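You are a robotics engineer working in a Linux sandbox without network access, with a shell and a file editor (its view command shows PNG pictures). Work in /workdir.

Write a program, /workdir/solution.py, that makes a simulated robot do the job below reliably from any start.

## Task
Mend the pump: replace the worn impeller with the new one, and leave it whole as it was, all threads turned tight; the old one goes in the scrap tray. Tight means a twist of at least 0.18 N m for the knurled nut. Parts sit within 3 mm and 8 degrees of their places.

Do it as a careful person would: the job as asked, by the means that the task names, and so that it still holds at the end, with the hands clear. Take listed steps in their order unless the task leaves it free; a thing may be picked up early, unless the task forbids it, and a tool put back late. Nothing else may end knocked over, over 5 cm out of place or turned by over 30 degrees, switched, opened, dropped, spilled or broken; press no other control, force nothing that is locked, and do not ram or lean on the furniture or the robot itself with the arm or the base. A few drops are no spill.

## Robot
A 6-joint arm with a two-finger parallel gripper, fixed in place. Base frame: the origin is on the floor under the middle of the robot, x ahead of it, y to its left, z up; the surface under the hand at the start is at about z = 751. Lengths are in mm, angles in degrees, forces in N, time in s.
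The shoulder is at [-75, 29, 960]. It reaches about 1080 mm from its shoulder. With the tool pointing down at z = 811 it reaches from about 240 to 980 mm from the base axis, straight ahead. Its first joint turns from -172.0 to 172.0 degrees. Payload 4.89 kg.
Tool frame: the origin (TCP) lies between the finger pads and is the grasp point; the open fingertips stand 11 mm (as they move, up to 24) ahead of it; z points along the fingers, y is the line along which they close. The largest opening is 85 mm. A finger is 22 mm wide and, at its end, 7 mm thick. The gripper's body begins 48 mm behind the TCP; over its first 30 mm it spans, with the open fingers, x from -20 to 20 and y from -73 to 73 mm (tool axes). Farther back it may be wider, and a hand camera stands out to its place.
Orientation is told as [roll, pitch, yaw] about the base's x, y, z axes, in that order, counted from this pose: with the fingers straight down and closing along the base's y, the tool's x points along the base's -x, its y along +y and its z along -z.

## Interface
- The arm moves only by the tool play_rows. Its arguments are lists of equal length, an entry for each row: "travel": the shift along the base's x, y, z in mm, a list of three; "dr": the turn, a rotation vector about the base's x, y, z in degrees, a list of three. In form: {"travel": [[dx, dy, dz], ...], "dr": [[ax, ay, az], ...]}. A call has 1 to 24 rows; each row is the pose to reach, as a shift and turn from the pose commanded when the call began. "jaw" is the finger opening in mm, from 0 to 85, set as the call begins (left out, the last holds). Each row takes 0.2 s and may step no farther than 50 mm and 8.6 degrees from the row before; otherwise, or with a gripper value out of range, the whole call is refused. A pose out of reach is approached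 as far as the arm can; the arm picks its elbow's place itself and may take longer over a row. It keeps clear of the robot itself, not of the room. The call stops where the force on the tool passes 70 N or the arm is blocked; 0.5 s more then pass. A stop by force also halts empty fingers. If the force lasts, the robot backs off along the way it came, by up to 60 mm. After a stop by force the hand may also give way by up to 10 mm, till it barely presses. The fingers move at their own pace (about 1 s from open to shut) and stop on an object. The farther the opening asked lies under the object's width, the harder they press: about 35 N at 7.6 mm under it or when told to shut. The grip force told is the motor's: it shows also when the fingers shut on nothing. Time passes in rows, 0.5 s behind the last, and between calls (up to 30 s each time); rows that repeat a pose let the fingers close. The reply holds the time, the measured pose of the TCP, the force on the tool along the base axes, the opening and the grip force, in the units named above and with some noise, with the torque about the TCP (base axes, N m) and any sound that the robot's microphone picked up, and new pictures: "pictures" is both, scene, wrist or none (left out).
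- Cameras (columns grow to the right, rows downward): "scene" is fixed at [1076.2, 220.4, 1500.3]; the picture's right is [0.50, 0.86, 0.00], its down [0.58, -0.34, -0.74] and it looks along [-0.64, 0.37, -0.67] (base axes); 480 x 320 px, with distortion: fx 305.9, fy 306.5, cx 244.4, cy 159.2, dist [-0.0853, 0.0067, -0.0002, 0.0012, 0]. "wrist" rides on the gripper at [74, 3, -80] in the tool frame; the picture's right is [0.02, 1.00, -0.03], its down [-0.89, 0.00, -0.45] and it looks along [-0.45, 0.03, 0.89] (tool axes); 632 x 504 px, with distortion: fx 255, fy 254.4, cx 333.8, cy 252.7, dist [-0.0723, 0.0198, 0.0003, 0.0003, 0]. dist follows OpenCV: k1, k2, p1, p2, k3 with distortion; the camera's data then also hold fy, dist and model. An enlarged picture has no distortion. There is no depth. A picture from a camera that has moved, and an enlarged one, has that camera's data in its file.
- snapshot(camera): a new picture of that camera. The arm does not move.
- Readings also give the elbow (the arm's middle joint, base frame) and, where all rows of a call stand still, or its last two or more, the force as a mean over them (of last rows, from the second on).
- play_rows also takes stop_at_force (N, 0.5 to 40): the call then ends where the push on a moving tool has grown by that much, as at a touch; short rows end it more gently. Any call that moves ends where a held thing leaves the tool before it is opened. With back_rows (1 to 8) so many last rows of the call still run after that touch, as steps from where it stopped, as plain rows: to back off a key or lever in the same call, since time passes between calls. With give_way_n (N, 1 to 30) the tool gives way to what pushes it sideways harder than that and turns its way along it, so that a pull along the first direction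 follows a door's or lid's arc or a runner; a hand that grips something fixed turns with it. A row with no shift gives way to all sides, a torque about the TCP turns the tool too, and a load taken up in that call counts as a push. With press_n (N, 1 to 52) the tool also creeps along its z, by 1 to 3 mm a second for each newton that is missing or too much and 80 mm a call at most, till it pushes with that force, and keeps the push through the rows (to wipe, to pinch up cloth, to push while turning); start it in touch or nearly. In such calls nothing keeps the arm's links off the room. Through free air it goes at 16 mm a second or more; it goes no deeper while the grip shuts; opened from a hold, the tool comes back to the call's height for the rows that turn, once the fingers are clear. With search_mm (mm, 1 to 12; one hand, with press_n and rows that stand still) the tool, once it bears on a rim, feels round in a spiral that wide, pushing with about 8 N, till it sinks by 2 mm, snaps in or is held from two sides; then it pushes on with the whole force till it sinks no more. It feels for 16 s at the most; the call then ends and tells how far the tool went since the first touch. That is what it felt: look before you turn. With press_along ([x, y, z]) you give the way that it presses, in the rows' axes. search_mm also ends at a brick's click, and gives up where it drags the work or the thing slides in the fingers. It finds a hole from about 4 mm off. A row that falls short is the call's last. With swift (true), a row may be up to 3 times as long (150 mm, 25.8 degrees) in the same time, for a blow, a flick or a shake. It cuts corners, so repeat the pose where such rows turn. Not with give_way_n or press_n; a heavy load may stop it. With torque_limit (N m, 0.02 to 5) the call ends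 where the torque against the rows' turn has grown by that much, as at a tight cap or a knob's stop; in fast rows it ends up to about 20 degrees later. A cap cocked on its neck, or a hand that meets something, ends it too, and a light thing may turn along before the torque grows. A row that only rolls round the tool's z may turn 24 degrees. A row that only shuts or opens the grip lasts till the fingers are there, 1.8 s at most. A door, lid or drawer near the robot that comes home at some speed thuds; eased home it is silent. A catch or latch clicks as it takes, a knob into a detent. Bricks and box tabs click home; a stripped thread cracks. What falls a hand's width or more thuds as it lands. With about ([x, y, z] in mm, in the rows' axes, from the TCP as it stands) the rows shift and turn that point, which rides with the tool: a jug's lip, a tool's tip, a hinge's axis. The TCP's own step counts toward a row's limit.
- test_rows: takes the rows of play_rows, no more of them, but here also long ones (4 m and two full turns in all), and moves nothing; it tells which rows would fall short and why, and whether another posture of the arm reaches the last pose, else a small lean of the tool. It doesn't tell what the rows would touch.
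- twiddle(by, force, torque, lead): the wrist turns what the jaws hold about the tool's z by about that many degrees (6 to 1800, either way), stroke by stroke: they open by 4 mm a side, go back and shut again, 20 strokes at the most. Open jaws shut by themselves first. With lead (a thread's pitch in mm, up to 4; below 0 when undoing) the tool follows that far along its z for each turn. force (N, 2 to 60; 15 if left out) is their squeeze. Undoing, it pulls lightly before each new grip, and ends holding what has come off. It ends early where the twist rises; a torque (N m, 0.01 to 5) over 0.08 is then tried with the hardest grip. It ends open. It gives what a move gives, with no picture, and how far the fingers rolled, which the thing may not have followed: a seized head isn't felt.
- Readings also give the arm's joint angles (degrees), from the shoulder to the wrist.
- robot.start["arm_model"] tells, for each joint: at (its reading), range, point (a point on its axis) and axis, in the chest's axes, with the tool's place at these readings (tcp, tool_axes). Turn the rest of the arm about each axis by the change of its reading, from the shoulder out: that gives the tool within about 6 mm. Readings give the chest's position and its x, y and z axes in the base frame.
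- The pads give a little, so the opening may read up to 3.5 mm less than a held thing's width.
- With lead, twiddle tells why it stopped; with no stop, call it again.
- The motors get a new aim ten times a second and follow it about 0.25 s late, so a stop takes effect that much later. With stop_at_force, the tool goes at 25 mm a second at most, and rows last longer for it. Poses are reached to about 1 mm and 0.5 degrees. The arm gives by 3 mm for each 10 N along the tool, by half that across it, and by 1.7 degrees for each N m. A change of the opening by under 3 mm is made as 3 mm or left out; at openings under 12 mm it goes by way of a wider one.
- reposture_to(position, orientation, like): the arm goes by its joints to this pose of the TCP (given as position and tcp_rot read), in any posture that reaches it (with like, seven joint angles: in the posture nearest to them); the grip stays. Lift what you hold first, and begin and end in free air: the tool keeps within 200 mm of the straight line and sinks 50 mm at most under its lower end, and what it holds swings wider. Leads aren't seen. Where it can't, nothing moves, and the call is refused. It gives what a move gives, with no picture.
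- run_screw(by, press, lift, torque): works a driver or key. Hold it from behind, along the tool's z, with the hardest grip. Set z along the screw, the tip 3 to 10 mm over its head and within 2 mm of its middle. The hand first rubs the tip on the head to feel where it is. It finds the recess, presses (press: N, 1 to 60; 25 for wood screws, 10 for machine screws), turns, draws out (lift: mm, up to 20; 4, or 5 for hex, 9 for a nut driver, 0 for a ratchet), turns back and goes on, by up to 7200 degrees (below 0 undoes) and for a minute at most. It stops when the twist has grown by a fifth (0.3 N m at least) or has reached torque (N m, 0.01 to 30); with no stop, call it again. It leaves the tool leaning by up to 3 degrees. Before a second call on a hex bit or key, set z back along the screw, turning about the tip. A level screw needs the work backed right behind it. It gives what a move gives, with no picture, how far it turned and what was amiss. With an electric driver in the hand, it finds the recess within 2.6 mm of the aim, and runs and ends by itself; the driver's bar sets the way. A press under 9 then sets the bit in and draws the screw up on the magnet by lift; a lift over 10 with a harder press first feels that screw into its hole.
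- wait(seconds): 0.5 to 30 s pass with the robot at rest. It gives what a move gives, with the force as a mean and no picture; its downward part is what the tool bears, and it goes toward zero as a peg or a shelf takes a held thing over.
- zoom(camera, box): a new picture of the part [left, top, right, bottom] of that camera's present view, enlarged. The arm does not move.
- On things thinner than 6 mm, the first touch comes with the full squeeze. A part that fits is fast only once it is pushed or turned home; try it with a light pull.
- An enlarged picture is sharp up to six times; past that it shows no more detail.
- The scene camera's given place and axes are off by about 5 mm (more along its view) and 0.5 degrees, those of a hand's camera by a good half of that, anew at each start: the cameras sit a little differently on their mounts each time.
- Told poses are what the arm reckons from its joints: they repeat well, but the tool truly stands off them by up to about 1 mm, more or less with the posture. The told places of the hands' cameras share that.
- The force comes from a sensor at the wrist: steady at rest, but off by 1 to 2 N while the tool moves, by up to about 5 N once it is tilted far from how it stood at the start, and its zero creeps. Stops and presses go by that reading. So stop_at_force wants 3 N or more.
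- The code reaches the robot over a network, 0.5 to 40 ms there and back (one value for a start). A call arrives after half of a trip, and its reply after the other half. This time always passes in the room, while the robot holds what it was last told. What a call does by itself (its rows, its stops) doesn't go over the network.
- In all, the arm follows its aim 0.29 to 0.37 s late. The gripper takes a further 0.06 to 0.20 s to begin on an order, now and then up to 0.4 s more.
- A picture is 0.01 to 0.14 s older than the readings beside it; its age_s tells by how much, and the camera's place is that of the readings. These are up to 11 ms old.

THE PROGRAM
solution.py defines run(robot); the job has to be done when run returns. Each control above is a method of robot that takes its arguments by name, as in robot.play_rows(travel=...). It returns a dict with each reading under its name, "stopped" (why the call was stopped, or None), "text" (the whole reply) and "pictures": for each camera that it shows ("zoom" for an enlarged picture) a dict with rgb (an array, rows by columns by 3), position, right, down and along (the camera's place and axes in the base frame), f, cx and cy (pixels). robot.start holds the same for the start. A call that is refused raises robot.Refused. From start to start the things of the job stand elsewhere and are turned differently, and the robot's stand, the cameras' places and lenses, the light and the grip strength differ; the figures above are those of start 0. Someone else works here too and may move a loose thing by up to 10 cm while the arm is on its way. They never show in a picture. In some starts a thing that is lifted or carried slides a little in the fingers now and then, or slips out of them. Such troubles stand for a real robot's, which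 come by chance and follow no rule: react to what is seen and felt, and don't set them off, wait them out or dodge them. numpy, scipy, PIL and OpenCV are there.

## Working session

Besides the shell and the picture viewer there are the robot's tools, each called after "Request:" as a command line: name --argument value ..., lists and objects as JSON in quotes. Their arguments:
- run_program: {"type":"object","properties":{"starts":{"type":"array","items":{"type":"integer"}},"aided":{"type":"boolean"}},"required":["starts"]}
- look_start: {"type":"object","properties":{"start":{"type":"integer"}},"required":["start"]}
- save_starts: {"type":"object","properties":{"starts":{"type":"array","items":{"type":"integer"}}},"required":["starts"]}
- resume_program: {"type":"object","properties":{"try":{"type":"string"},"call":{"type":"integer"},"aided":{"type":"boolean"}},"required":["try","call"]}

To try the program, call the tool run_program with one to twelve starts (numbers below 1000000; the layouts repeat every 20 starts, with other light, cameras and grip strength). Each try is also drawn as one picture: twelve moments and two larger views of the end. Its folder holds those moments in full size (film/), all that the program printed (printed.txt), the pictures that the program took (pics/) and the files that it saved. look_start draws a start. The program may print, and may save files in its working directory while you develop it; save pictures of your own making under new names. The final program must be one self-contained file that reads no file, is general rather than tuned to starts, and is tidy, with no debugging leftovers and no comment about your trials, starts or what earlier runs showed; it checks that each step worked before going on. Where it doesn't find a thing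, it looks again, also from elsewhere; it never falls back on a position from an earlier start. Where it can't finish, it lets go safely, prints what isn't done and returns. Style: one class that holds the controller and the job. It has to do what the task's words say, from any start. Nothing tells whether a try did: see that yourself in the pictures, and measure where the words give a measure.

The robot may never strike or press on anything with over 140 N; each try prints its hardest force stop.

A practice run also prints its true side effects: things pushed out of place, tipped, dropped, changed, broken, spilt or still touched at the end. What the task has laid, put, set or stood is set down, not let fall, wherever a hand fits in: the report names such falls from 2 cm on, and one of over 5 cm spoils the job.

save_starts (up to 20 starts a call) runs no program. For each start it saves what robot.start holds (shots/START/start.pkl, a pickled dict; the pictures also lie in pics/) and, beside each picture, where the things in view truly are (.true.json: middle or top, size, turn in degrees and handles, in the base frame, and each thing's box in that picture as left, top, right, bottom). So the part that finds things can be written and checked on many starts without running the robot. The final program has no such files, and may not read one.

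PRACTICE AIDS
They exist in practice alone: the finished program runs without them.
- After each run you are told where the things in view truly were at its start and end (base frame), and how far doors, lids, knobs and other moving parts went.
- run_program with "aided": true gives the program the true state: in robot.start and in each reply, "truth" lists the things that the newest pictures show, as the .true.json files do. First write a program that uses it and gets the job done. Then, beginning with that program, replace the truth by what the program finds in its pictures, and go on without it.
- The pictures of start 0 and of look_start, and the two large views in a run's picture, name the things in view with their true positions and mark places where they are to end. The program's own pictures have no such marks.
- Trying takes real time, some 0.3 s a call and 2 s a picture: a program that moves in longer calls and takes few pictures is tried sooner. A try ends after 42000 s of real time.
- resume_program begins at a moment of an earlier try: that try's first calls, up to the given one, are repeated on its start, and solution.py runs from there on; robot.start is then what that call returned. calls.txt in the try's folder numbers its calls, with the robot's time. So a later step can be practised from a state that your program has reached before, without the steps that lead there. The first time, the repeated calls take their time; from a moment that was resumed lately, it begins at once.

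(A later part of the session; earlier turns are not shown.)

```bash
cd /workdir && cat src/30_vision.py
```

```text
# ---------------------------------------------------------------- pictures


def make_view(picture, tool=None, gap=None):
    """A picture freed of distortion, with its camera and the directions of its edges."""
    focal = np.array([picture["f"], picture.get("fy", picture["f"])])
    centre = np.array([picture["cx"], picture["cy"]]) - 0.5
    rgb = np.ascontiguousarray(picture["rgb"], dtype=np.float32)
    if picture.get("dist") is not None:
        lens = np.array([[focal[0], 0, centre[0]], [0, focal[1], centre[1]], [0, 0, 1]])
        maps = cv2.initUndistortRectifyMap(lens, np.asarray(picture["dist"], float), None, lens,
                                           rgb.shape[1::-1], cv2.CV_32FC1)
        rgb = cv2.remap(rgb, *maps, cv2.INTER_LINEAR, borderMode=cv2.BORDER_REPLICATE)
    axes = Rotation.from_matrix(np.column_stack([picture[k] for k in ("right", "down", "along")]))
    smooth = np.log(cv2.GaussianBlur(rgb, (0, 0), 0.9) + 40)
    dx, dy = (cv2.Scharr(smooth, -1, *order, scale=1 / 32) for order in ((1, 0), (0, 1)))
    xx, yy, xy = (dx * dx).mean(-1), (dy * dy).mean(-1), (dx * dy).mean(-1)
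    return SimpleNamespace(rgb=rgb, camera=frame(axes.as_matrix(), picture["position"]), focal=focal,
                           centre=centre, tool=tool, gap=gap, screens=[],
                           edges=np.dstack([xx - yy, 2 * xy, xx + yy]),
                           grain=float(6 * np.percentile(xx + yy, 35) + 2e-5))


def altered(view, **changes):
    return SimpleNamespace(**{**vars(view), **changes})


def remounted(view, error):
    """The view with its camera shifted and turned on its bracket."""
    return altered(view, camera=view.tool @ nudged(np.linalg.inv(view.tool) @ view.camera, error))


def project(view, points):
    local = (np.asarray(points) - view.camera[:3, 3]) @ view.camera[:3, :3]
    return local[..., :2] / np.maximum(local[..., 2:], 1.0) * view.focal + view.centre


def pixels_per_mm(view, point):
    return view.focal[0] / max((point - view.camera[:3, 3]) @ view.camera[:3, 2], 1.0)


def in_picture(view, pixels, margin=2):
    return np.all((pixels > margin) & (pixels < np.array(view.rgb.shape[1::-1]) - 1 - margin), axis=-1)


def sample(image, columns, rows):
    """Values of an image at a 2-D array of places; zero outside it."""
    return cv2.remap(image, columns.astype(np.float32), rows.astype(np.float32), cv2.INTER_LINEAR)


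def crosses_slab(start, step, low, high):
    """The stretch of start + t * step that lies between two bounds."""
    step = np.where(np.abs(step) < 1e-9, 1e-9, step)
    a, b = (low - start) / step, (high - start) / step
    return np.minimum(a, b), np.maximum(a, b)


def behind_solids(points, eye, solids):
    """Which points an upright cylinder (x, y, radius, bottom, top) hides from the eye."""
    hidden = np.zeros(len(points), bool)
    step = eye - points
    square = np.maximum((step[:, :2] ** 2).sum(1), 1e-9)
    for x, y, radius, bottom, top in solids:
        offset = points[:, :2] - (x, y)
        nearest = -(offset * step[:, :2]).sum(1) / square
        reach = nearest ** 2 - ((offset ** 2).sum(1) - (radius - 0.3) ** 2) / square
        half = np.sqrt(np.maximum(reach, 0))
        enter, leave = crosses_slab(points[:, 2], step[:, 2], bottom + 0.3, top - 0.3)
        hidden |= np.maximum(np.maximum(enter, nearest - half), 0) < np.minimum(leave, nearest + half)
    return hidden


def behind_hand(view, points):
    """Which points the gripper, or the part that it holds, hides."""
    hidden = np.zeros(len(points), bool)
    if view.tool is None:
        return hidden
    to_tool = np.linalg.inv(view.tool)
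    start = apply(to_tool, points)
    step = apply(to_tool, view.camera[:3, 3]) - start
    for low, high in hand_boxes(view.gap):
        enter, leave = crosses_slab(start, step, low, high)
        hidden |= np.maximum(enter.max(1), 0) < np.minimum(leave.min(1), 1)
    for pose, solids in view.screens:
        to_screen = np.linalg.inv(pose)
        hidden |= behind_solids(apply(to_screen, points), apply(to_screen, view.camera[:3, 3]), solids)
    return hidden


def seen_in(view, model, pose):
    return seen_from(model, apply(np.linalg.inv(pose), view.camera[:3, 3]))


def visible(view, model, pose):
    """Which of the model's edge points the view shows at this pose."""
    eye = apply(np.linalg.inv(pose), view.camera[:3, 3])
    points = apply(pose, model.points)
    return (in_picture(view, project(view, points)) & ~behind_hand(view, points)
            & ~behind_solids(model.points, eye, model.solids))


def edge_directions(view, blur=0.0):
    """Doubled edge directions as vectors of length up to one, spread over blur pixels."""
    field = view.edges / (view.edges[..., 2:] + view.grain)
    if blur > 0.5:
        field = cv2.GaussianBlur(field, (0, 0), blur)
        field = field / (0.75 * field[..., 2:] + 0.25)
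    return np.ascontiguousarray(field[..., :2])


def match(view, field, model, attitude, places):
    """How well the picture's edges run along the model's (-1 to 1), for each of many places."""
    eye = (view.camera[:3, 3] - places.mean(0)) @ attitude
    model = seen_from(model, eye)
    keep = ~behind_solids(model.points, eye, model.solids)
    to_camera = attitude.T @ view.camera[:3, :3]
    point = (model.points[keep] @ to_camera).T.astype(np.float32)
    tangent = (model.tangents[keep] @ to_camera).T.astype(np.float32)
    origins = ((places - view.camera[:3, 3]) @ view.camera[:3, :3]).astype(np.float32)
    (fx, fy), (cx, cy) = view.focal.tolist(), view.centre.tolist()
    scores = []
    for origin in np.array_split(origins, len(origins) // 2000 + 1):
        depth = np.maximum(origin[:, 2:] + point[2], 1)
        u, v = (origin[:, :1] + point[0]) / depth, (origin[:, 1:2] + point[1]) / depth
        du, dv = tangent[0] - u * tangent[2], tangent[1] - v * tangent[2]
        seen = sample(field, u * fx + cx, v * fy + cy)
        cos, sin = np.array([dv * dv - du * du, -2 * du * dv]) / (du * du + dv * dv + 1e-9)
        agree = seen[..., 0] * cos + seen[..., 1] * sin
        one_sided = np.hypot((agree * cos).mean(1), (agree * sin).mean(1)) if model.flanked else 0
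        scores.append(agree.mean(1) - one_sided)
    return np.concatenate(scores)


def trace_edges(view, model, pose, reach):
    """For each visible model point the nearest strong edge across it, within about reach mm.

    Returns the points' indices, the edges' pixels, their normals and their weights (0 to 1).
    """
    index = np.flatnonzero(visible(view, model, pose))
    if not len(index):
        return index, np.zeros((0, 2)), np.zeros((0, 2)), np.zeros(0)
    pixels = project(view, apply(pose, model.points[index]))
    along = unit(project(view, apply(pose, model.points[index] + 0.1 * model.tangents[index])) - pixels)
    nx, ny = along[:, 1:], -along[:, :1]
    width = float(np.clip(reach * pixels_per_mm(view, pose[:3, 3]), 1.0, 40.0))
    steps = np.arange(-np.ceil(4 * width) - 1, np.ceil(4 * width) + 2) / 2
    seen = sample(view.edges, pixels[:, :1] + nx * steps, pixels[:, 1:] + ny * steps)
    across = np.maximum(seen[..., 0] * (nx * nx - ny * ny) + 2 * seen[..., 1] * nx * ny, 0)
    strength = cv2.GaussianBlur(np.sqrt(across), (5, 1), 1.0)
    before, here, after = strength[:, :-2], strength[:, 1:-1], strength[:, 2:]
    clear = (across / (seen[..., 2] + view.grain))[:, 1:-1] ** 2
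    merit = ((here >= before) & (here > after)) * clear * np.exp(-0.5 * (steps[1:-1] / width) ** 2)
    best = np.arange(len(index)), (merit * here ** 0.3).argmax(1)
    bend = np.minimum(before[best] - 2 * here[best] + after[best], -1e-9)
    offset = steps[1:-1][best[1]] + np.clip(0.25 * (before[best] - after[best]) / bend, -0.5, 0.5)
    normals = np.hstack([nx, ny])
    return index, pixels + normals * offset[:, None], normals, merit[best]


def fit_edges(arrange, spread, reaches, start=0.0):
    """Finds the parameters x for which the (view, model, pose) triples of arrange(x) lie on edges.

    spread is how far each parameter may be expected from zero. Returns x and the share of the
    visible model that is borne out, for each triple.
    """
    spread = np.asarray(spread, float)
    x = np.zeros(len(spread)) + start

    def misses(values, traces):
        return np.concatenate([
            ((project(view, apply(pose, model.points[index])) - edges) * normals).sum(1)
            / pixels_per_mm(view, pose[:3, 3])
            for (view, model, pose), (index, edges, normals, _) in zip(arrange(values), traces)])

    for reach in reaches:
        traces = [trace_edges(*triple, reach) for triple in arrange(x)]
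        weights = np.concatenate([trace[3] for trace in traces])
        miss = misses(x, traces)
        slopes = np.column_stack([(misses(x + 1e-3 * step, traces) - miss) / 1e-3 for step in np.diag(spread)])
        change = np.zeros(len(x))
        for _ in range(6):
            weighted = slopes.T * weights / (1 + ((miss + slopes @ change) / (0.6 * reach)) ** 2) ** 2 / 0.4 ** 2
            change = -np.linalg.solve(weighted @ slopes + np.eye(len(x)), weighted @ miss + x / spread)
        x = x + change * spread
    traces = [trace_edges(*triple, reaches[-1]) for triple in arrange(x)]
    return x, [trace[3].sum() / max(len(trace[3]), 0.3 * len(model.points))
               for trace, (_, model, _) in zip(traces, arrange(x))]


def fit_pose(view, model, pose, spread, reach):
    """Refines a pose that is off by up to reach mm. Returns it and the share of the model borne out."""
    model = seen_in(view, model, pose)
    x, shares = fit_edges(lambda step: [(view, model, nudged(pose, step))], spread,
                          [*np.geomspace(reach, 0.4, 4 + int(reach / 2)), 0.4])
    return nudged(pose, x), shares[0]


def evidence(view, model, pose):
    """About how many of the model's points are borne out, going by the direction with the fewest edges."""
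    _, _, normals, weights = trace_edges(view, seen_in(view, model, pose), pose, 0.4)
    return 2 * np.linalg.eigvalsh(normals.T * (weights - 0.1) @ normals)[0]


def fit_from_afar(views, model, pose):
    """Refines a pose on views that disagree by a few mm. Returns it and its evidence in the best three."""
    def arrange(x):
        return [(view, altered(seen, points=seen.points * (1 + x[6]), solids=seen.solids * (1 + x[6])),
                 shifted(nudged(pose, x), view.camera[:3, :2] @ offset))
                for view, seen, offset in zip(views, models, x[7:].reshape(-1, 2))]

    grid = disc_grid(0, 5, 0.8)
    fields = [edge_directions(view, 0.4 * pixels_per_mm(view, pose[:3, 3])) for view in views]
    for reach in (2.5, 1.5):
        models = [seen_in(view, model, pose) for view in views]
        offsets = [grid[match(view, field, model, pose[:3, :3], pose[:3, 3] + grid @ view.camera[:3, :3].T).argmax()]
                   for view, field in zip(views, fields)]
        x, _ = fit_edges(arrange, [6, 6, 20, 8, 8, 8, 0.02] + [1, 1] * len(views), np.geomspace(reach, 0.4, 5),
                         np.append(np.zeros(7), np.array(offsets)[:, :2]))
        found, pose = sorted(evidence(*triple) for triple in arrange(x)), nudged(pose, x)
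    return pose, np.mean(found[-3:])


def likely_poses(views, model, attitudes, places, step, count, anchor=(0, 0, 0)):
    """The best few distinct poses among all attitudes, with the model's anchor at each place of a grid."""
    scores = 0
    for view in views:
        field = edge_directions(view, 0.4 * step * pixels_per_mm(view, places.mean(0)))
        scores += np.array([match(view, field, model, attitude, places - attitude @ anchor) for attitude in attitudes])
    axes, poses = np.array(attitudes)[:, :, 2], []
    while len(poses) < count and scores.max() > 0:
        turn, place = np.unravel_index(scores.argmax(), scores.shape)
        poses.append(frame(attitudes[turn], places[place] - attitudes[turn] @ anchor))
        scores[np.ix_(axes @ axes[turn] > 0.9, np.linalg.norm(places - places[place], axis=1) < 3 * step)] = 0
    return poses


def best_fit(view, model, guess, radius, spread, yaws=(0,), rises=(0,), step=1.5):
    """Searches round a guessed pose and refines the likeliest finds. Returns a pose and its share."""
    attitudes = [guess[:3, :3] @ rotation(yaw * UP) for yaw in yaws]
    poses = likely_poses([view], model, attitudes, disc_grid(guess[:3, 3], radius, step, rises), step, 3)
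    fits = [fit_pose(view, model, pose, spread, step) for pose in poses]
    return max(fits, key=lambda fit: fit[1], default=(guess, 0.0))


def glimpses(view, part, places, step):
    """Where among the places a part's middle may be, however it lies: (evidence, place), the likeliest first."""
    def poses_near(model, attitudes, grid, spacing, count):
        return likely_poses([view], model, attitudes, grid, spacing, count, part.top / 2 * UP)

    standing = [rotation(yaw * UP) for yaw in range(0, max(part.period, 1), 5)]
    guesses, spots = [(part.model, pose) for pose in poses_near(part.model, standing, places, step, 8)], []
    for pose in poses_near(part.outline, all_attitudes(22, part.steepest), places, step, 60):
        spot = middle_of(part, pose)
        if len(spots) < 10 and all(level_distance(spot, other) > 6 * step for other in spots):
            spots.append(spot)
            guesses += [(part.outline, near) for near in poses_near(part.outline, all_attitudes(15, part.steepest),
                                                                    disc_grid(spot, 6 * step, step / 2), step / 2, 4)]
    poses = [fit_pose(view, model, pose, (4, 4, 12, 8, 8, 8), step)[0] for model, pose in guesses]
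    return sorted(((evidence(view, part.outline, pose), middle_of(part, pose)) for pose in poses),
                  key=lambda glimpse: -glimpse[0])


def colours_at(view, points):
    """The picture's colours at a 2-D array of points; black outside it."""
    pixels = project(view, points)
    return sample(view.rgb, pixels[..., 0], pixels[..., 1])


def blueness(rgb):
    return np.clip(((rgb[..., 2] - rgb[..., 0]) / (rgb[..., 2] + rgb[..., 0] + 20) - 0.08) / 0.2, 0, 1)


def redness(rgb):
    return np.log((rgb[..., 0] + 8) / (rgb[..., 1] + 8))


def level_map(centre, half, step):
    """A square level grid of points, as a 2-D array."""
    x, y = np.meshgrid(*[np.arange(-half, half + 1, step, dtype=float)] * 2)
    return centre + np.stack([x, y, np.zeros_like(x)], -1)


def pump_candidates(view, count):
    """Places where a view from the side shows a dark top over a blue rim, a pale body and a blue foot."""
    places = level_map((ROUGH_TABLE_HEIGHT + BOARD_THICKNESS) * UP, 1000, 8)
    towards = view.camera[:3, 3] - places
    facing = np.degrees(np.arctan2(towards[..., 1], towards[..., 0]))
    light = np.percentile(view.rgb.max(-1), 75)

    def darkness(rgb):
        return np.clip((0.62 - rgb.max(-1) / light) / 0.2, 0, 1) * (1 - blueness(rgb))

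    def arc(measure, radius, z, span):
        return np.mean([measure(colours_at(view, places + radius * heading(facing + angle) + z * UP))
                        for angle in np.linspace(-span, span, 9)], 0)

    scores = np.max([arc(darkness, 36 * s, 115 * s, 160) * arc(blueness, 52 * s, 98 * s, 70)
                     * (1 - arc(blueness, 46 * s, 50 * s, 50)) * arc(blueness, 56 * s, 12 * s, 70)
                     for s in (1.0, 1.1)], 0)
    scores *= np.abs(level_distance(places, (0, 0)) - 675) < 375
    found = []
    while len(found) < count and scores.max() > 0.03:
        found.append(places[np.unravel_index(scores.argmax(), scores.shape)])
        scores[level_distance(places, found[-1]) < 120] = 0
    return found


def red_tray(view, centre):
    """The tray's rim (its middle, narrower width and corners), sought in the level plane round centre."""
    step = 2
    points = level_map(centre, 330, step)
    red = redness(colours_at(view, points)) - np.median(redness(view.rgb)) > 0.45
    red = cv2.morphologyEx(red.astype(np.uint8), cv2.MORPH_OPEN, np.ones((2, 2), np.uint8))
    red = cv2.morphologyEx(red, cv2.MORPH_CLOSE, np.ones((5, 5), np.uint8))
    trays = []
    for outline in cv2.findContours(red, cv2.RETR_EXTERNAL, cv2.CHAIN_APPROX_SIMPLE)[0]:
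        middle, sides, _ = box = cv2.minAreaRect(outline)
        filled = cv2.contourArea(cv2.convexHull(outline)) / max(sides[0] * sides[1], 1)
        if 95 < step * min(sides) and step * max(sides) < 170 and filled > 0.8:
            middle, *corners = (points[0, 0] + step * np.append(xy, 0) for xy in (middle, *cv2.boxPoints(box)))
            trays.append(SimpleNamespace(middle=middle, width=step * min(sides), corners=corners))
    return min(trays, key=lambda tray: level_distance(tray.middle, centre), default=None)


def clutter_map(view, points, likely_bare):
    """For a level map of points: how unlike bare table each looks, from 0 to 1."""
    flat = points.reshape(-1, 3)
    shown = (in_picture(view, project(view, flat)) & ~behind_hand(view, flat)).reshape(points.shape[:2])
    colour = np.log(cv2.GaussianBlur(colours_at(view, points), (0, 0), 1.0) + 10)
    light = colour.mean(-1)
    tint = colour - light[..., None]
    table = likely_bare & shown
    off_tint = np.linalg.norm(tint - np.median(tint[table], 0), axis=-1)
    off_light = np.abs(light - np.median(light[table]))
    unlike = np.maximum((off_tint - 0.035) / 0.05, (off_light - 0.45) / 0.4)
    return np.where(shown, np.clip(unlike, 0, 1), 0.5).astype(np.float32)
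```

```bash
cd /workdir && sed -n 1,480p src/40_job.py
```

```text
# ---------------------------------------------------------------- the job

FOUND = 0.42            # share of a model's edges that a picture has to bear out
GLIMPSED, KNOWN = 15, 24  # the evidence that makes a place worth a second look, and that settles it
SNUG, TIGHT = 0.17, 0.26
WRIST_SWING = 160.0
SHOULDER_SWING, ELBOW_ROOM = 105.0, (270, 365)  # farther round, or nearer in, the arm may meet the robot's body
LEANS = range(-32, 57, 4)
LOOKOUT = 330.0         # the hand's height over the table while it searches
UPRIGHT_SPREAD = (3, 3, 3, 0.01, 0.01, 3)
FREE_SPREAD = (3, 3, 3, 4, 4, 4)


class PumpRepair:
    """Controller and job. A step that goes wrong raises RuntimeError and is begun again."""

    def __init__(self, robot):
        self.robot = robot
        self.reading, self.still = robot.start, True
        self.arm = self.measure_arm(robot.start)
        self.mount_error = np.zeros(6)
        self.scale = 1.0
        self.pump = self.seat = self.tray = None
        self.table = ROUGH_TABLE_HEIGHT
        self.nuts, self.parts = [], []
        self.cover = self.worn = self.new = None
        self.held = self.in_hand = None

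    # ------------------------------------------------------------ arm

    @staticmethod
    def measure_arm(start):
        model = start["arm_model"]
        points, axes, tcp = (np.array(model[key], float) for key in ("point", "axis", "tcp"))
        links = np.cross([points[3] - points[1], points[4] - points[3]], axes[1])
        return SimpleNamespace(shoulder=points[0] + start["chest position"],
                               length=np.linalg.norm(links, axis=1).sum(),
                               sideways=abs((tcp - points[0]) @ axes[1]),
                               wrist=abs((points[6] - points[5]) @ axes[5]),
                               hand=abs((tcp - points[5]) @ axes[6]))

    @property
    def tool(self):
        turn = Rotation.from_euler("xyz", self.reading["tcp_rot"], degrees=True)
        return frame(turn.as_matrix() @ FINGERS_DOWN, self.reading["position"])

    @property
    def wrist_angle(self):
        return self.reading["joint angles"][-1]

    def outward_yaw(self, position):
        """The hand's yaw at which its last joint is centred; the camera is then on the robot's side."""
        offset = position - self.arm.shoulder
        return bearing(offset) - np.degrees(np.arcsin(min(self.arm.sideways / np.hypot(*offset[:2]), 1)))

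    def wrist_at(self, pose):
        """Where the last two axes cross at a pose of the tool, and the way that the last but one runs."""
        wrist = pose[:3, 3] - self.arm.hand * pose[:3, 2]
        return wrist, unit(np.cross(pose[:3, 2], heading(self.outward_yaw(wrist) + 90)))

    def wrist_angle_at(self, pose):
        x, y, _ = self.wrist_at(pose)[1] @ pose[:3, :3]
        return bearing((-x, y))

    def forearm_end(self, pose):
        wrist, axis = self.wrist_at(pose)
        return wrist - self.arm.wrist * axis

    def spare_reach(self, pose):
        return self.arm.length - 8 - np.linalg.norm(self.forearm_end(pose) - self.arm.shoulder)

    def spare_room(self, pose):
        """How much nearer the hand may come before the elbow meets the robot's body."""
        end = self.forearm_end(pose)
        return level_distance(end, self.arm.shoulder) - np.interp(self.outward_yaw(end), (0, 40), ELBOW_ROOM)

    def within_reach(self, pose):
        """The pose, drawn in towards the robot as far as is needed."""
        inward = -heading(bearing(pose[:3, 3] - self.arm.shoulder))
        for _ in range(150):
            if self.spare_reach(pose) >= 0:
                break
            pose = shifted(pose, 3 * inward)
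        return pose

    def swung(self, pose, share=1.0):
        """The pose, swung round towards the robot's front by a share of what is needed."""
        yaw = self.outward_yaw(pose[:3, 3])
        back = np.clip(yaw, -SHOULDER_SWING, SHOULDER_SWING) - yaw
        return upright(self.arm.shoulder, share * back) @ shifted(pose, -self.arm.shoulder)

    def within_range(self, pose):
        """The nearest pose that the arm reaches without meeting the robot's body."""
        outward = heading(bearing(pose[:3, 3] - self.arm.shoulder))
        return self.within_reach(self.swung(shifted(pose, max(-self.spare_room(pose), 0) * outward)))

    def play(self, shifts, turns, **options):
        """Plays rows and tells whether a touch or twist that was asked for stopped them."""
        self.reading = self.robot.play_rows(travel=np.asarray(shifts, float).tolist(),
                                            dr=np.asarray(turns, float).tolist(), **options)
        self.still = not (np.any(shifts) or np.any(turns) or options)
        stopped = self.reading["stopped"] or ""
        if self.held:
            self.held.pose = self.tool @ self.in_hand
            if self.reading["finger_gap"] < 0.4 * self.held.width or "left the tool" in stopped:
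                part, self.held = self.held, None
                raise lost(part, "slipped out of the fingers")
        if stopped and not options.keys() & {"stop_at_force", "torque_limit", "press_n"}:
            raise RuntimeError(f"the arm was stopped ({stopped})")
        return bool(stopped)

    def rest(self, rows=1, **options):
        return self.play(np.zeros((rows, 3)), np.zeros((rows, 3)), **options)

    def move(self, *goals, step=35.0, **options):
        """Goes straight from pose to pose, step mm a row at most, and tells whether it was stopped."""
        path = [self.tool]
        for goal in goals:
            path += glide(path[-1], goal, step)
        for first in range(0, len(path) - 1, 22):
            origin, *rows = path[first:first + 23]
            if self.play([row[:3, 3] - origin[:3, 3] for row in rows],
                         [rotation_vector(row[:3, :3] @ origin[:3, :3].T) for row in rows], **options):
                return True
            if "out of reach" in self.reading["text"] and np.linalg.norm(self.tool[:3, 3] - rows[-1][:3, 3]) > 15:
                raise RuntimeError("the arm does not get there")
        return False

    def settle(self, goal, within=0.8):
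        """Goes to a pose in free air and works off what the move falls short by."""
        for _ in range(4):
            error = np.linalg.inv(goal) @ self.tool
            if (np.linalg.norm(error[:3, 3] * (1, 1, 0.5)) < within
                    and np.linalg.norm(rotation_vector(error[:3, :3])) < 0.65):
                return
            self.move(goal, step=10)

    def feel_to(self, goal, step=2.0, force=5):
        """Moves gently to a pose and tells whether the hand touched something first."""
        return self.move(goal, step=step, stop_at_force=force)

    def rise(self, height, step=10.0):
        self.move(self.within_reach(shifted(self.tool, height * UP)), step=step)

    def roll(self, angle, advance=0.0, step=23.0, **options):
        """Turns about the tool's z (clockwise from above if positive) while advancing along it."""
        axis, count = self.tool[:3, 2], int(np.ceil(abs(angle) / step))
        for done in range(0, count, 24):
            shares = np.arange(1, min(24, count - done) + 1)[:, None] / count
            if self.play(shares * advance * axis, shares * angle * axis, **options):
                return True
        return False

    def clear_height(self):
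        """The TCP's height at which the hand and what it holds pass over the pump and what lies on it."""
        if self.pump is None:
            return self.table + LOOKOUT
        tops = [heights_of(part, part.pose)[1] for part in self.parts
                if part.astray and part.pose is not None and part is not self.held]
        hang = self.held.radius if self.held and self.held.astray else 0
        return max([self.pump[2, 3] + KNOB_TOP * self.scale, *tops]) + 50 + hang

    def aloft(self, pose):
        return self.within_range(shifted(pose, max(self.clear_height() - pose[2, 3], 0) * UP))

    def travel(self, goal):
        """Goes up, across and down to a pose."""
        if abs(self.outward_yaw(self.tool[:3, 3])) > SHOULDER_SWING + 1:
            self.move(*[self.swung(self.tool, share) for share in np.linspace(0.05, 1, 20)])
        way = []
        if level_distance(goal[:3, 3], self.tool[:3, 3]) > 30 or abs(self.wrist_angle_at(goal) - self.wrist_angle) > 30:
            start, end = self.aloft(self.tool), self.aloft(goal)
            way += [start, start] if start[2, 3] > self.tool[2, 3] + 5 else []
            way += self.way_round(start, end)
            way += [end, end] if end[2, 3] > goal[2, 3] + 5 else []
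        self.move(*way, goal)

    def way_round(self, start, end):
        """Poses between two others that keep the hand off the robot and its last joint within range."""
        def polar(pose):
            offset = pose[:3, 3] - self.arm.shoulder
            return np.array([np.hypot(*offset[:2]), bearing(offset), offset[2], self.wrist_angle_at(pose)])

        change, way = np.abs(polar(end) - polar(start)), []
        for radius, angle, rise, wrist in np.linspace(polar(start), polar(end),
                                                      int(max(change[1] / 25, change[3] / 120)) + 2)[1:-1]:
            position = self.arm.shoulder + radius * heading(angle) + rise * UP
            way.append(self.within_range(pointing_down(position, self.outward_yaw(position) - wrist)))
        return way

    def set_jaw(self, gap):
        if abs(self.reading["finger_gap"] - gap) > 2:
            self.rest(jaw=float(min(gap, 85)))

    # ------------------------------------------------------------ seeing

    def look(self, centre=None, radius=None):
        """A wrist picture: the whole view, or enlarged on a ball round centre."""
        if not self.still:
            self.rest()
        if centre is None:
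            picture = self.robot.snapshot(camera="wrist")["pictures"]["wrist"]
        else:
            picture = self.robot.zoom(camera="wrist", box=self.zoom_box(centre, radius))["pictures"]["zoom"]
        view = remounted(make_view(picture, self.tool, self.reading["finger_gap"]), self.mount_error)
        if self.held:
            view.screens.append((self.held.pose, self.held.model.solids + (0, 0, 2, -1, 8)))
        return view

    def zoom_box(self, centre, radius):
        start = self.robot.start
        lens = start["pictures"]["wrist"]
        turn = Rotation.from_euler("xyz", start["tcp_rot"], degrees=True).as_matrix()
        as_at_start = apply(frame(turn @ FINGERS_DOWN, start["position"]) @ np.linalg.inv(self.tool), centre)
        offset = as_at_start - lens["position"] - turn @ FINGERS_DOWN @ self.mount_error[:3]
        depth = max(offset @ lens["along"], 20)
        slope = np.array([offset @ lens["right"], offset @ lens["down"]]) / depth
        square = slope @ slope
        pixel = slope * (1 + lens["dist"][0] * square + lens["dist"][1] * square ** 2) * lens["f"]
        size = np.array(lens["rgb"].shape[1::-1])
        half = size / 2 * np.clip(2 * radius * lens["f"] * np.sqrt(1 + square) / depth / size[1], 1 / 6, 1)
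        middle = np.clip(pixel + (lens["cx"], lens["cy"]), half, size - half)
        return [int(round(value)) for value in (*(middle - half), *(middle + half))]

    def hover(self, point, height, back=0.0, turn=0.0):
        """Takes the hand to a height over a point, set back towards the camera's side."""
        yaw = self.outward_yaw(point) + turn
        self.travel(self.within_range(pointing_down(np.append(point[:2], height) - back * heading(yaw), yaw)))

    def on_pump(self, point):
        return apply(self.pump, np.asarray(point) * self.scale)

    def pump_model(self):
        if not self.cover.on_pump:
            return open_pump_model(self.scale)
        return closed_pump_model(self.scale, [nut.lift if nut.on_pump else None for nut in self.nuts])

    def discover_pump(self):
        """Finds the pump roughly: where the scene camera suggests, else anywhere within reach."""
        scene = make_view(self.robot.snapshot(camera="scene")["pictures"]["scene"])
        ahead = bearing(self.tool[:3, 3] - self.arm.shoulder)
        sweep = [self.arm.shoulder + 680 * heading(yaw) for yaw in sorted(range(-120, 121, 20),
                                                                          key=lambda yaw: abs(yaw - ahead))]
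        self.set_jaw(85)
        for place, radius in [(p, 70) for p in pump_candidates(scene, 3)] + [(p, 220) for p in sweep]:
            self.hover(place, self.table + LOOKOUT, back=-20)
            found = self.pump_in_view(self.look(), place, radius, 4.0)
            found = self.pump_in_view(self.look(found[0][:3, 3], 105), found[0][:3, 3], 12, 2.0)
            if found[1] > FOUND + 0.08:
                return found[0], found[2]
        raise RuntimeError("the pump is nowhere to be seen")

    @staticmethod
    def pump_in_view(view, place, radius, step):
        fits = []
        for scale in np.arange(0.92, 1.21, 0.04):
            guess = upright(np.append(place[:2], ROUGH_TABLE_HEIGHT + BOARD_THICKNESS + HOUSING_HEIGHT * scale))
            fits.append((*best_fit(view, closed_pump_model(scale, (1, 1, 1)), guess, radius, (4, 4, 8, 0.01, 0.01, 4),
                                   yaws=np.arange(0, 120, 1.25 * step), step=step), scale))
        return max(fits, key=lambda fit: fit[1])

    def survey(self):
        """Measures the pump's place and scale, and how the wrist camera sits, from several sides."""
        self.pump, self.mount_error = None, np.zeros(6)
        self.pump, self.scale = self.discover_pump()
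        model, views, poses = closed_pump_model(self.scale, (1, 1, 1)), [], []
        for turn, above in ((0, 90), (-110, 25), (110, 25), (20, 15)):
            self.hover(self.pump[:3, 3], self.clear_height() + above, back=-30, turn=turn)
            views.append(self.look(self.on_pump(12 * UP), 88 * self.scale))
            if not poses:
                self.turn_to_outlet(views[0])
            pose, share = best_fit(views[-1], model, self.pump, 16, UPRIGHT_SPREAD, rises=range(-20, 21, 4), step=2.0)
            if share < FOUND:
                raise RuntimeError("the pump is not where it was seen")
            poses.append(pose)
        lifts = self.calibrate(views, poses)
        self.touch_knob()
        self.table = self.pump[2, 3] - HOUSING_HEIGHT * self.scale - BOARD_THICKNESS
        self.nuts = [make_part(f"{which} nut", "nut", self.scale) for which in ("first", "second", "third")]
        self.cover = make_part("cover", "cover", self.scale)
        self.worn = make_part("worn impeller", "impeller", self.scale)
        self.new = make_part("new impeller", "impeller", self.scale)
        self.parts = [*self.nuts, self.cover, self.worn, self.new]
        self.new.on_pump, self.new.astray = False, True
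        for nut, stud, lift in zip(self.nuts, STUDS, lifts):
            nut.stud, nut.lift = stud, max(lift, 0)

    def calibrate(self, views, poses):
        """Solves for the camera's mounting error, the pump's pose and scale, and the nuts' lifts."""
        marks = np.vstack([STUDS + (PLATE + NUT_TOP) * UP, -STUDS * 0.85 + PLATE * UP])

        def pump(x):
            return nudged(self.pump, np.array([*x[6:9], 0, 0, x[9]]))

        def mark_misses(x):
            points = apply(pump(x), marks * (self.scale + x[10]))
            misses = [project(remounted(view, x[:6]), points) - project(view, apply(pose, marks * self.scale))
                      for view, pose in zip(views, poses)]
            return np.concatenate([np.ravel(misses), x[:6] / (4, 4, 0.01, 0.4, 0.4, 0.4)])

        def arrange(change):
            x = rough + change
            model = closed_pump_model(self.scale + x[10], x[11:])
            return [(remounted(view, x[:6]), model, pump(x)) for view in views]

        rough = np.append(least_squares(mark_misses, np.zeros(11), loss="soft_l1").x, np.ones(3))
        change, shares = fit_edges(arrange, (1, 1, 0.01, 0.3, 0.3, 0.3, 1, 1, 2, 1, 0.02, 1, 1, 1),
                                   reaches=(1.2, 0.8, 0.5, 0.4, 0.4))
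        if min(shares) < FOUND:
            raise RuntimeError("the views of the pump do not agree")
        x = rough + change
        self.mount_error, self.pump, self.scale = x[:6], pump(x), self.scale + x[10]
        return x[11:]

    def touch_knob(self):
        """Feels the height of the cover's knob, and so learns how far back on the hand the camera sits."""
        self.set_jaw(0)
        top = self.on_pump(KNOB_TOP * UP)
        goal = pointing_down(top + fingertip(0) * UP, self.outward_yaw(top))
        self.travel(shifted(goal, 15 * UP))
        if not self.feel_to(shifted(goal, -15 * UP), step=1.4, force=4):
            raise RuntimeError("the cover's knob is not where it was seen")
        error = self.tool[2, 3] - goal[2, 3]
        self.pump = shifted(self.pump, error * UP)
        self.mount_error[2] -= error
        self.rise(20)

    def turn_to_outlet(self, view):
        """Of the three turns that the studs allow, takes the one that puts the outlet pipe on blue."""
        pipe = np.array([[radius * heading(OUTLET_BEARING + side) - 10 * UP for radius in (70, 80, 90)]
                         for side in (-4, 0, 4)]) * self.scale
        self.pump = max((self.pump @ upright((0, 0, 0), yaw) for yaw in (0, 120, 240)),
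                        key=lambda pose: blueness(colours_at(view, apply(pose, pipe))).mean())

    def sight_pump(self):
        """Measures anew where the pump stands."""
        if not self.held:
            self.set_jaw(max(self.reading["finger_gap"], 40))
        for above, turn in ((0, 0), (110, 0), (110, 70), (110, -70)):
            if above:
                self.hover(self.pump[:3, 3], self.clear_height() + above, back=-50, turn=turn)
                view = self.look()
                pose, share = best_fit(view, self.pump_model(), self.pump, 140, (4, 4, 0.01, 0.01, 0.01, 4),
                                       yaws=range(-60, 60, 4), step=2.5)
                if share < 0.7 * FOUND:
                    continue
                self.pump = pose
            self.hover(self.pump[:3, 3], self.clear_height() + 10, back=-60 if self.held else -35, turn=turn)
            if self.refit_pump(self.look(self.on_pump(10 * UP), 80 * self.scale)):
                return
        raise RuntimeError("the pump is not to be seen")

    def refit_pump(self, view):
        pose, share = best_fit(view, self.pump_model(), self.pump, 6, (3, 3, 0.01, 0.01, 0.01, 3), yaws=range(-6, 7, 2))
        if share > FOUND:
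            self.pump = pose
            for part in self.parts:
                if part.on_pump:
                    part.pose = self.home_of(part)
        return share > FOUND

    def home_of(self, part):
        """The pose of a part in its place on the pump."""
        if part.kind == "nut":
            return upright(self.on_pump(part.stud + (PLATE + part.lift) * UP))
        if part.kind == "cover":
            return self.pump
        return self.pump @ (frame(position=SHAFT_FOOT * self.scale * UP) if self.seat is None else self.seat)

    def sight(self, part, guess, radius=8, rises=(0,), any_yaw=False, keep_range=False):
        """Looks closely for a part near a guessed pose. Returns its pose, or None."""
        view = self.look(middle_of(part, guess), part.radius + radius + 4)
        if part is self.held:
            view.screens = []
        from_top = unit(view.camera[:3, 3] - guess[:3, 3]) @ guess[:3, 2] > 0.4
        yaws = range(0, part.period, 3) if any_yaw and part.period else range(-9, 10, 3)
        pose, share = best_fit(view, part.model if from_top else part.outline, guess, radius, FREE_SPREAD,
                               yaws if from_top and part.period else (0,), rises, step=1.5 if part.period else 1.0)
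        if share < (FOUND if from_top else 0.8 * FOUND):
            return None
        if keep_range:
            ray = unit(pose[:3, 3] - view.camera[:3, 3])
            pose = shifted(pose, (guess[:3, 3] - pose[:3, 3]) @ ray * ray)
        if part.kind == "impeller":
            disc = apply(pose, circle(25 * self.scale, VANE_TOP * self.scale * from_top, 40)[0])
            rgb = np.median(colours_at(view, disc[None, ~behind_hand(view, disc)]), (0, 1))
            if (redness(rgb) > 0.22 or rgb.max() < 70) != (part is self.worn):
                return None
            bore = make_model(bore_edges(), scale=self.scale)
            pose = max((pose @ upright((0, 0, 0), yaw) for yaw in (0, 45 * from_top)),
                       key=lambda turned: trace_edges(view, bore, turned, 0.7)[3].sum())
        return pose

    def search(self, part):
        """Finds a part however it lies, looking ever farther from where it was last."""
        centre = self.pump[:3, 3]
        last = centre + 200 * heading(self.outward_yaw(centre) - 60) if part.pose is None else part.pose[:3, 3]
        self.set_jaw(85)
        for shift, back in ((0, -40), (75, 40)):
            patches = disc_grid(np.append(last[:2] + shift, self.table + BOARD_THICKNESS), 480, 150)
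            patches = sorted(patches[np.abs(level_distance(patches, self.arm.shoulder) - 650) < 350],
                             key=lambda patch: level_distance(patch, last))
            patches.insert(0 if level_distance(last, centre) < 130 else 9, self.on_pump(10 * UP))
            for patch in patches:
                self.hover(patch, self.table + LOOKOUT, back=back)
                for middle in self.likely_places(part, patch + part.top / 2 * UP):
                    pose = self.identify(part, middle)
                    if pose is not None:
                        return pose
        raise LookupError(f"the {part.name} is nowhere to be seen")

    def twins_of(self, part):
        """The middles of the other parts of its kind."""
        return [middle_of(other, other.pose) for other in self.parts
                if other.kind == part.kind and other.pose is not None and not other.astray]

    def likely_places(self, part, centre):
        """The likeliest places of a part's middle in the level patch round centre."""
        view, step = self.look(centre, 110 + part.radius), np.sqrt(part.radius) / 2.8
        places, middles = disc_grid(centre, 110, step), []
        for twin in self.twins_of(part):
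            apart = np.linalg.norm(project(view, places) - project(view, twin), axis=1)
            places = places[apart > 1.2 * part.radius * pixels_per_mm(view, twin)]
        for found, middle in glimpses(view, part, places, step):
            known = project(view, np.reshape(middles + self.twins_of(part), (-1, 3)))
            apart = np.linalg.norm(known - project(view, middle), axis=1) / pixels_per_mm(view, middle)
            if found > GLIMPSED and np.all(apart > 12):
                middles.append(middle)
        return middles[:3]

    def identify(self, part, middle):
        """Looks at a place from several sides. Returns the pose of the part if it lies there, else None."""
        outward, views = self.outward_yaw(middle), []
        aside = 0.5 * (self.table + LOOKOUT + 80 - middle[2])
        for offset in (*aside * heading(outward + np.array([90, 180, -90])), 0):
            self.hover(middle + offset, self.table + LOOKOUT, back=-74)
            views.append(self.look(middle, part.radius + 22))
        step = np.sqrt(part.radius) / 1.8
        places = disc_grid(middle, 5 * step, step, np.arange(-24, 25, 1.5 * step))
        poses = likely_poses(views, part.outline, all_attitudes(15, part.steepest), places, step, 8, part.top / 2 * UP)
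        for pose, found in sorted((fit_from_afar(views, part.outline, pose) for pose in poses), key=lambda fit: -fit[1]):
            if found < KNOWN or not self.can_lie_at(part, pose):
                break
            if part.period:
                pose = self.sight(part, pose, radius=3, any_yaw=True)
            if pose is not None:
                return turned_like(part, pose)
        return None

    def can_lie_at(self, part, pose):
        """Tells that a pose is not inside a twin, the table or the pump."""
        middle, home = middle_of(part, pose), middle_of(part, self.home_of(part))
        sunk = part.period and level_distance(middle, home) < 30 and middle[2] < home[2] - 3
        return not (sunk or middle[2] < self.table
                    or any(np.linalg.norm(middle - twin) < 12 for twin in self.twins_of(part)))

    def find_tray(self):
        """Finds the scrap tray, and measures it from straight above."""
        centre = self.pump[:3, 3]
        around = [centre + 170 * heading(self.outward_yaw(centre) + turn) for turn in (120, 180, -120, 60, -60)]
        rim = self.table + BOARD_THICKNESS + TRAY_RIM
        for place in ([] if self.tray is None else [self.tray.middle]) + around:
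            for _ in range(3):
                self.hover(place, self.clear_height() + 40, back=-90 if self.held else -60)
                tray = red_tray(self.look(), np.append(place[:2], rim))
                if tray is None:
                    break
                if level_distance(tray.middle, place) < 15:
                    self.tray = tray
                    return
                place = tray.middle
        raise RuntimeError("the scrap tray is nowhere to be seen")

    def obstacles(self, but):
        """Upright cylinders (x, y, radius, bottom, top) round all that is known to stand about, but one part."""
        closed = self.cover.on_pump and but is not self.cover
        pump = [(0, 0, 61, -HOUSING_HEIGHT, 24 - HOUSING_HEIGHT),
                (0, 0, HOUSING_RADIUS + 1, -HOUSING_HEIGHT, PLATE if closed else -12),
                *[(*radius * heading(OUTLET_BEARING)[:2], 17, -HOUSING_HEIGHT, 0) for radius in (72, 93)],
                *[(x, y, radius, -12, top) for x, y, _ in STUDS for radius, top in ((11, PLATE), (4, STUD_TOP))],
```

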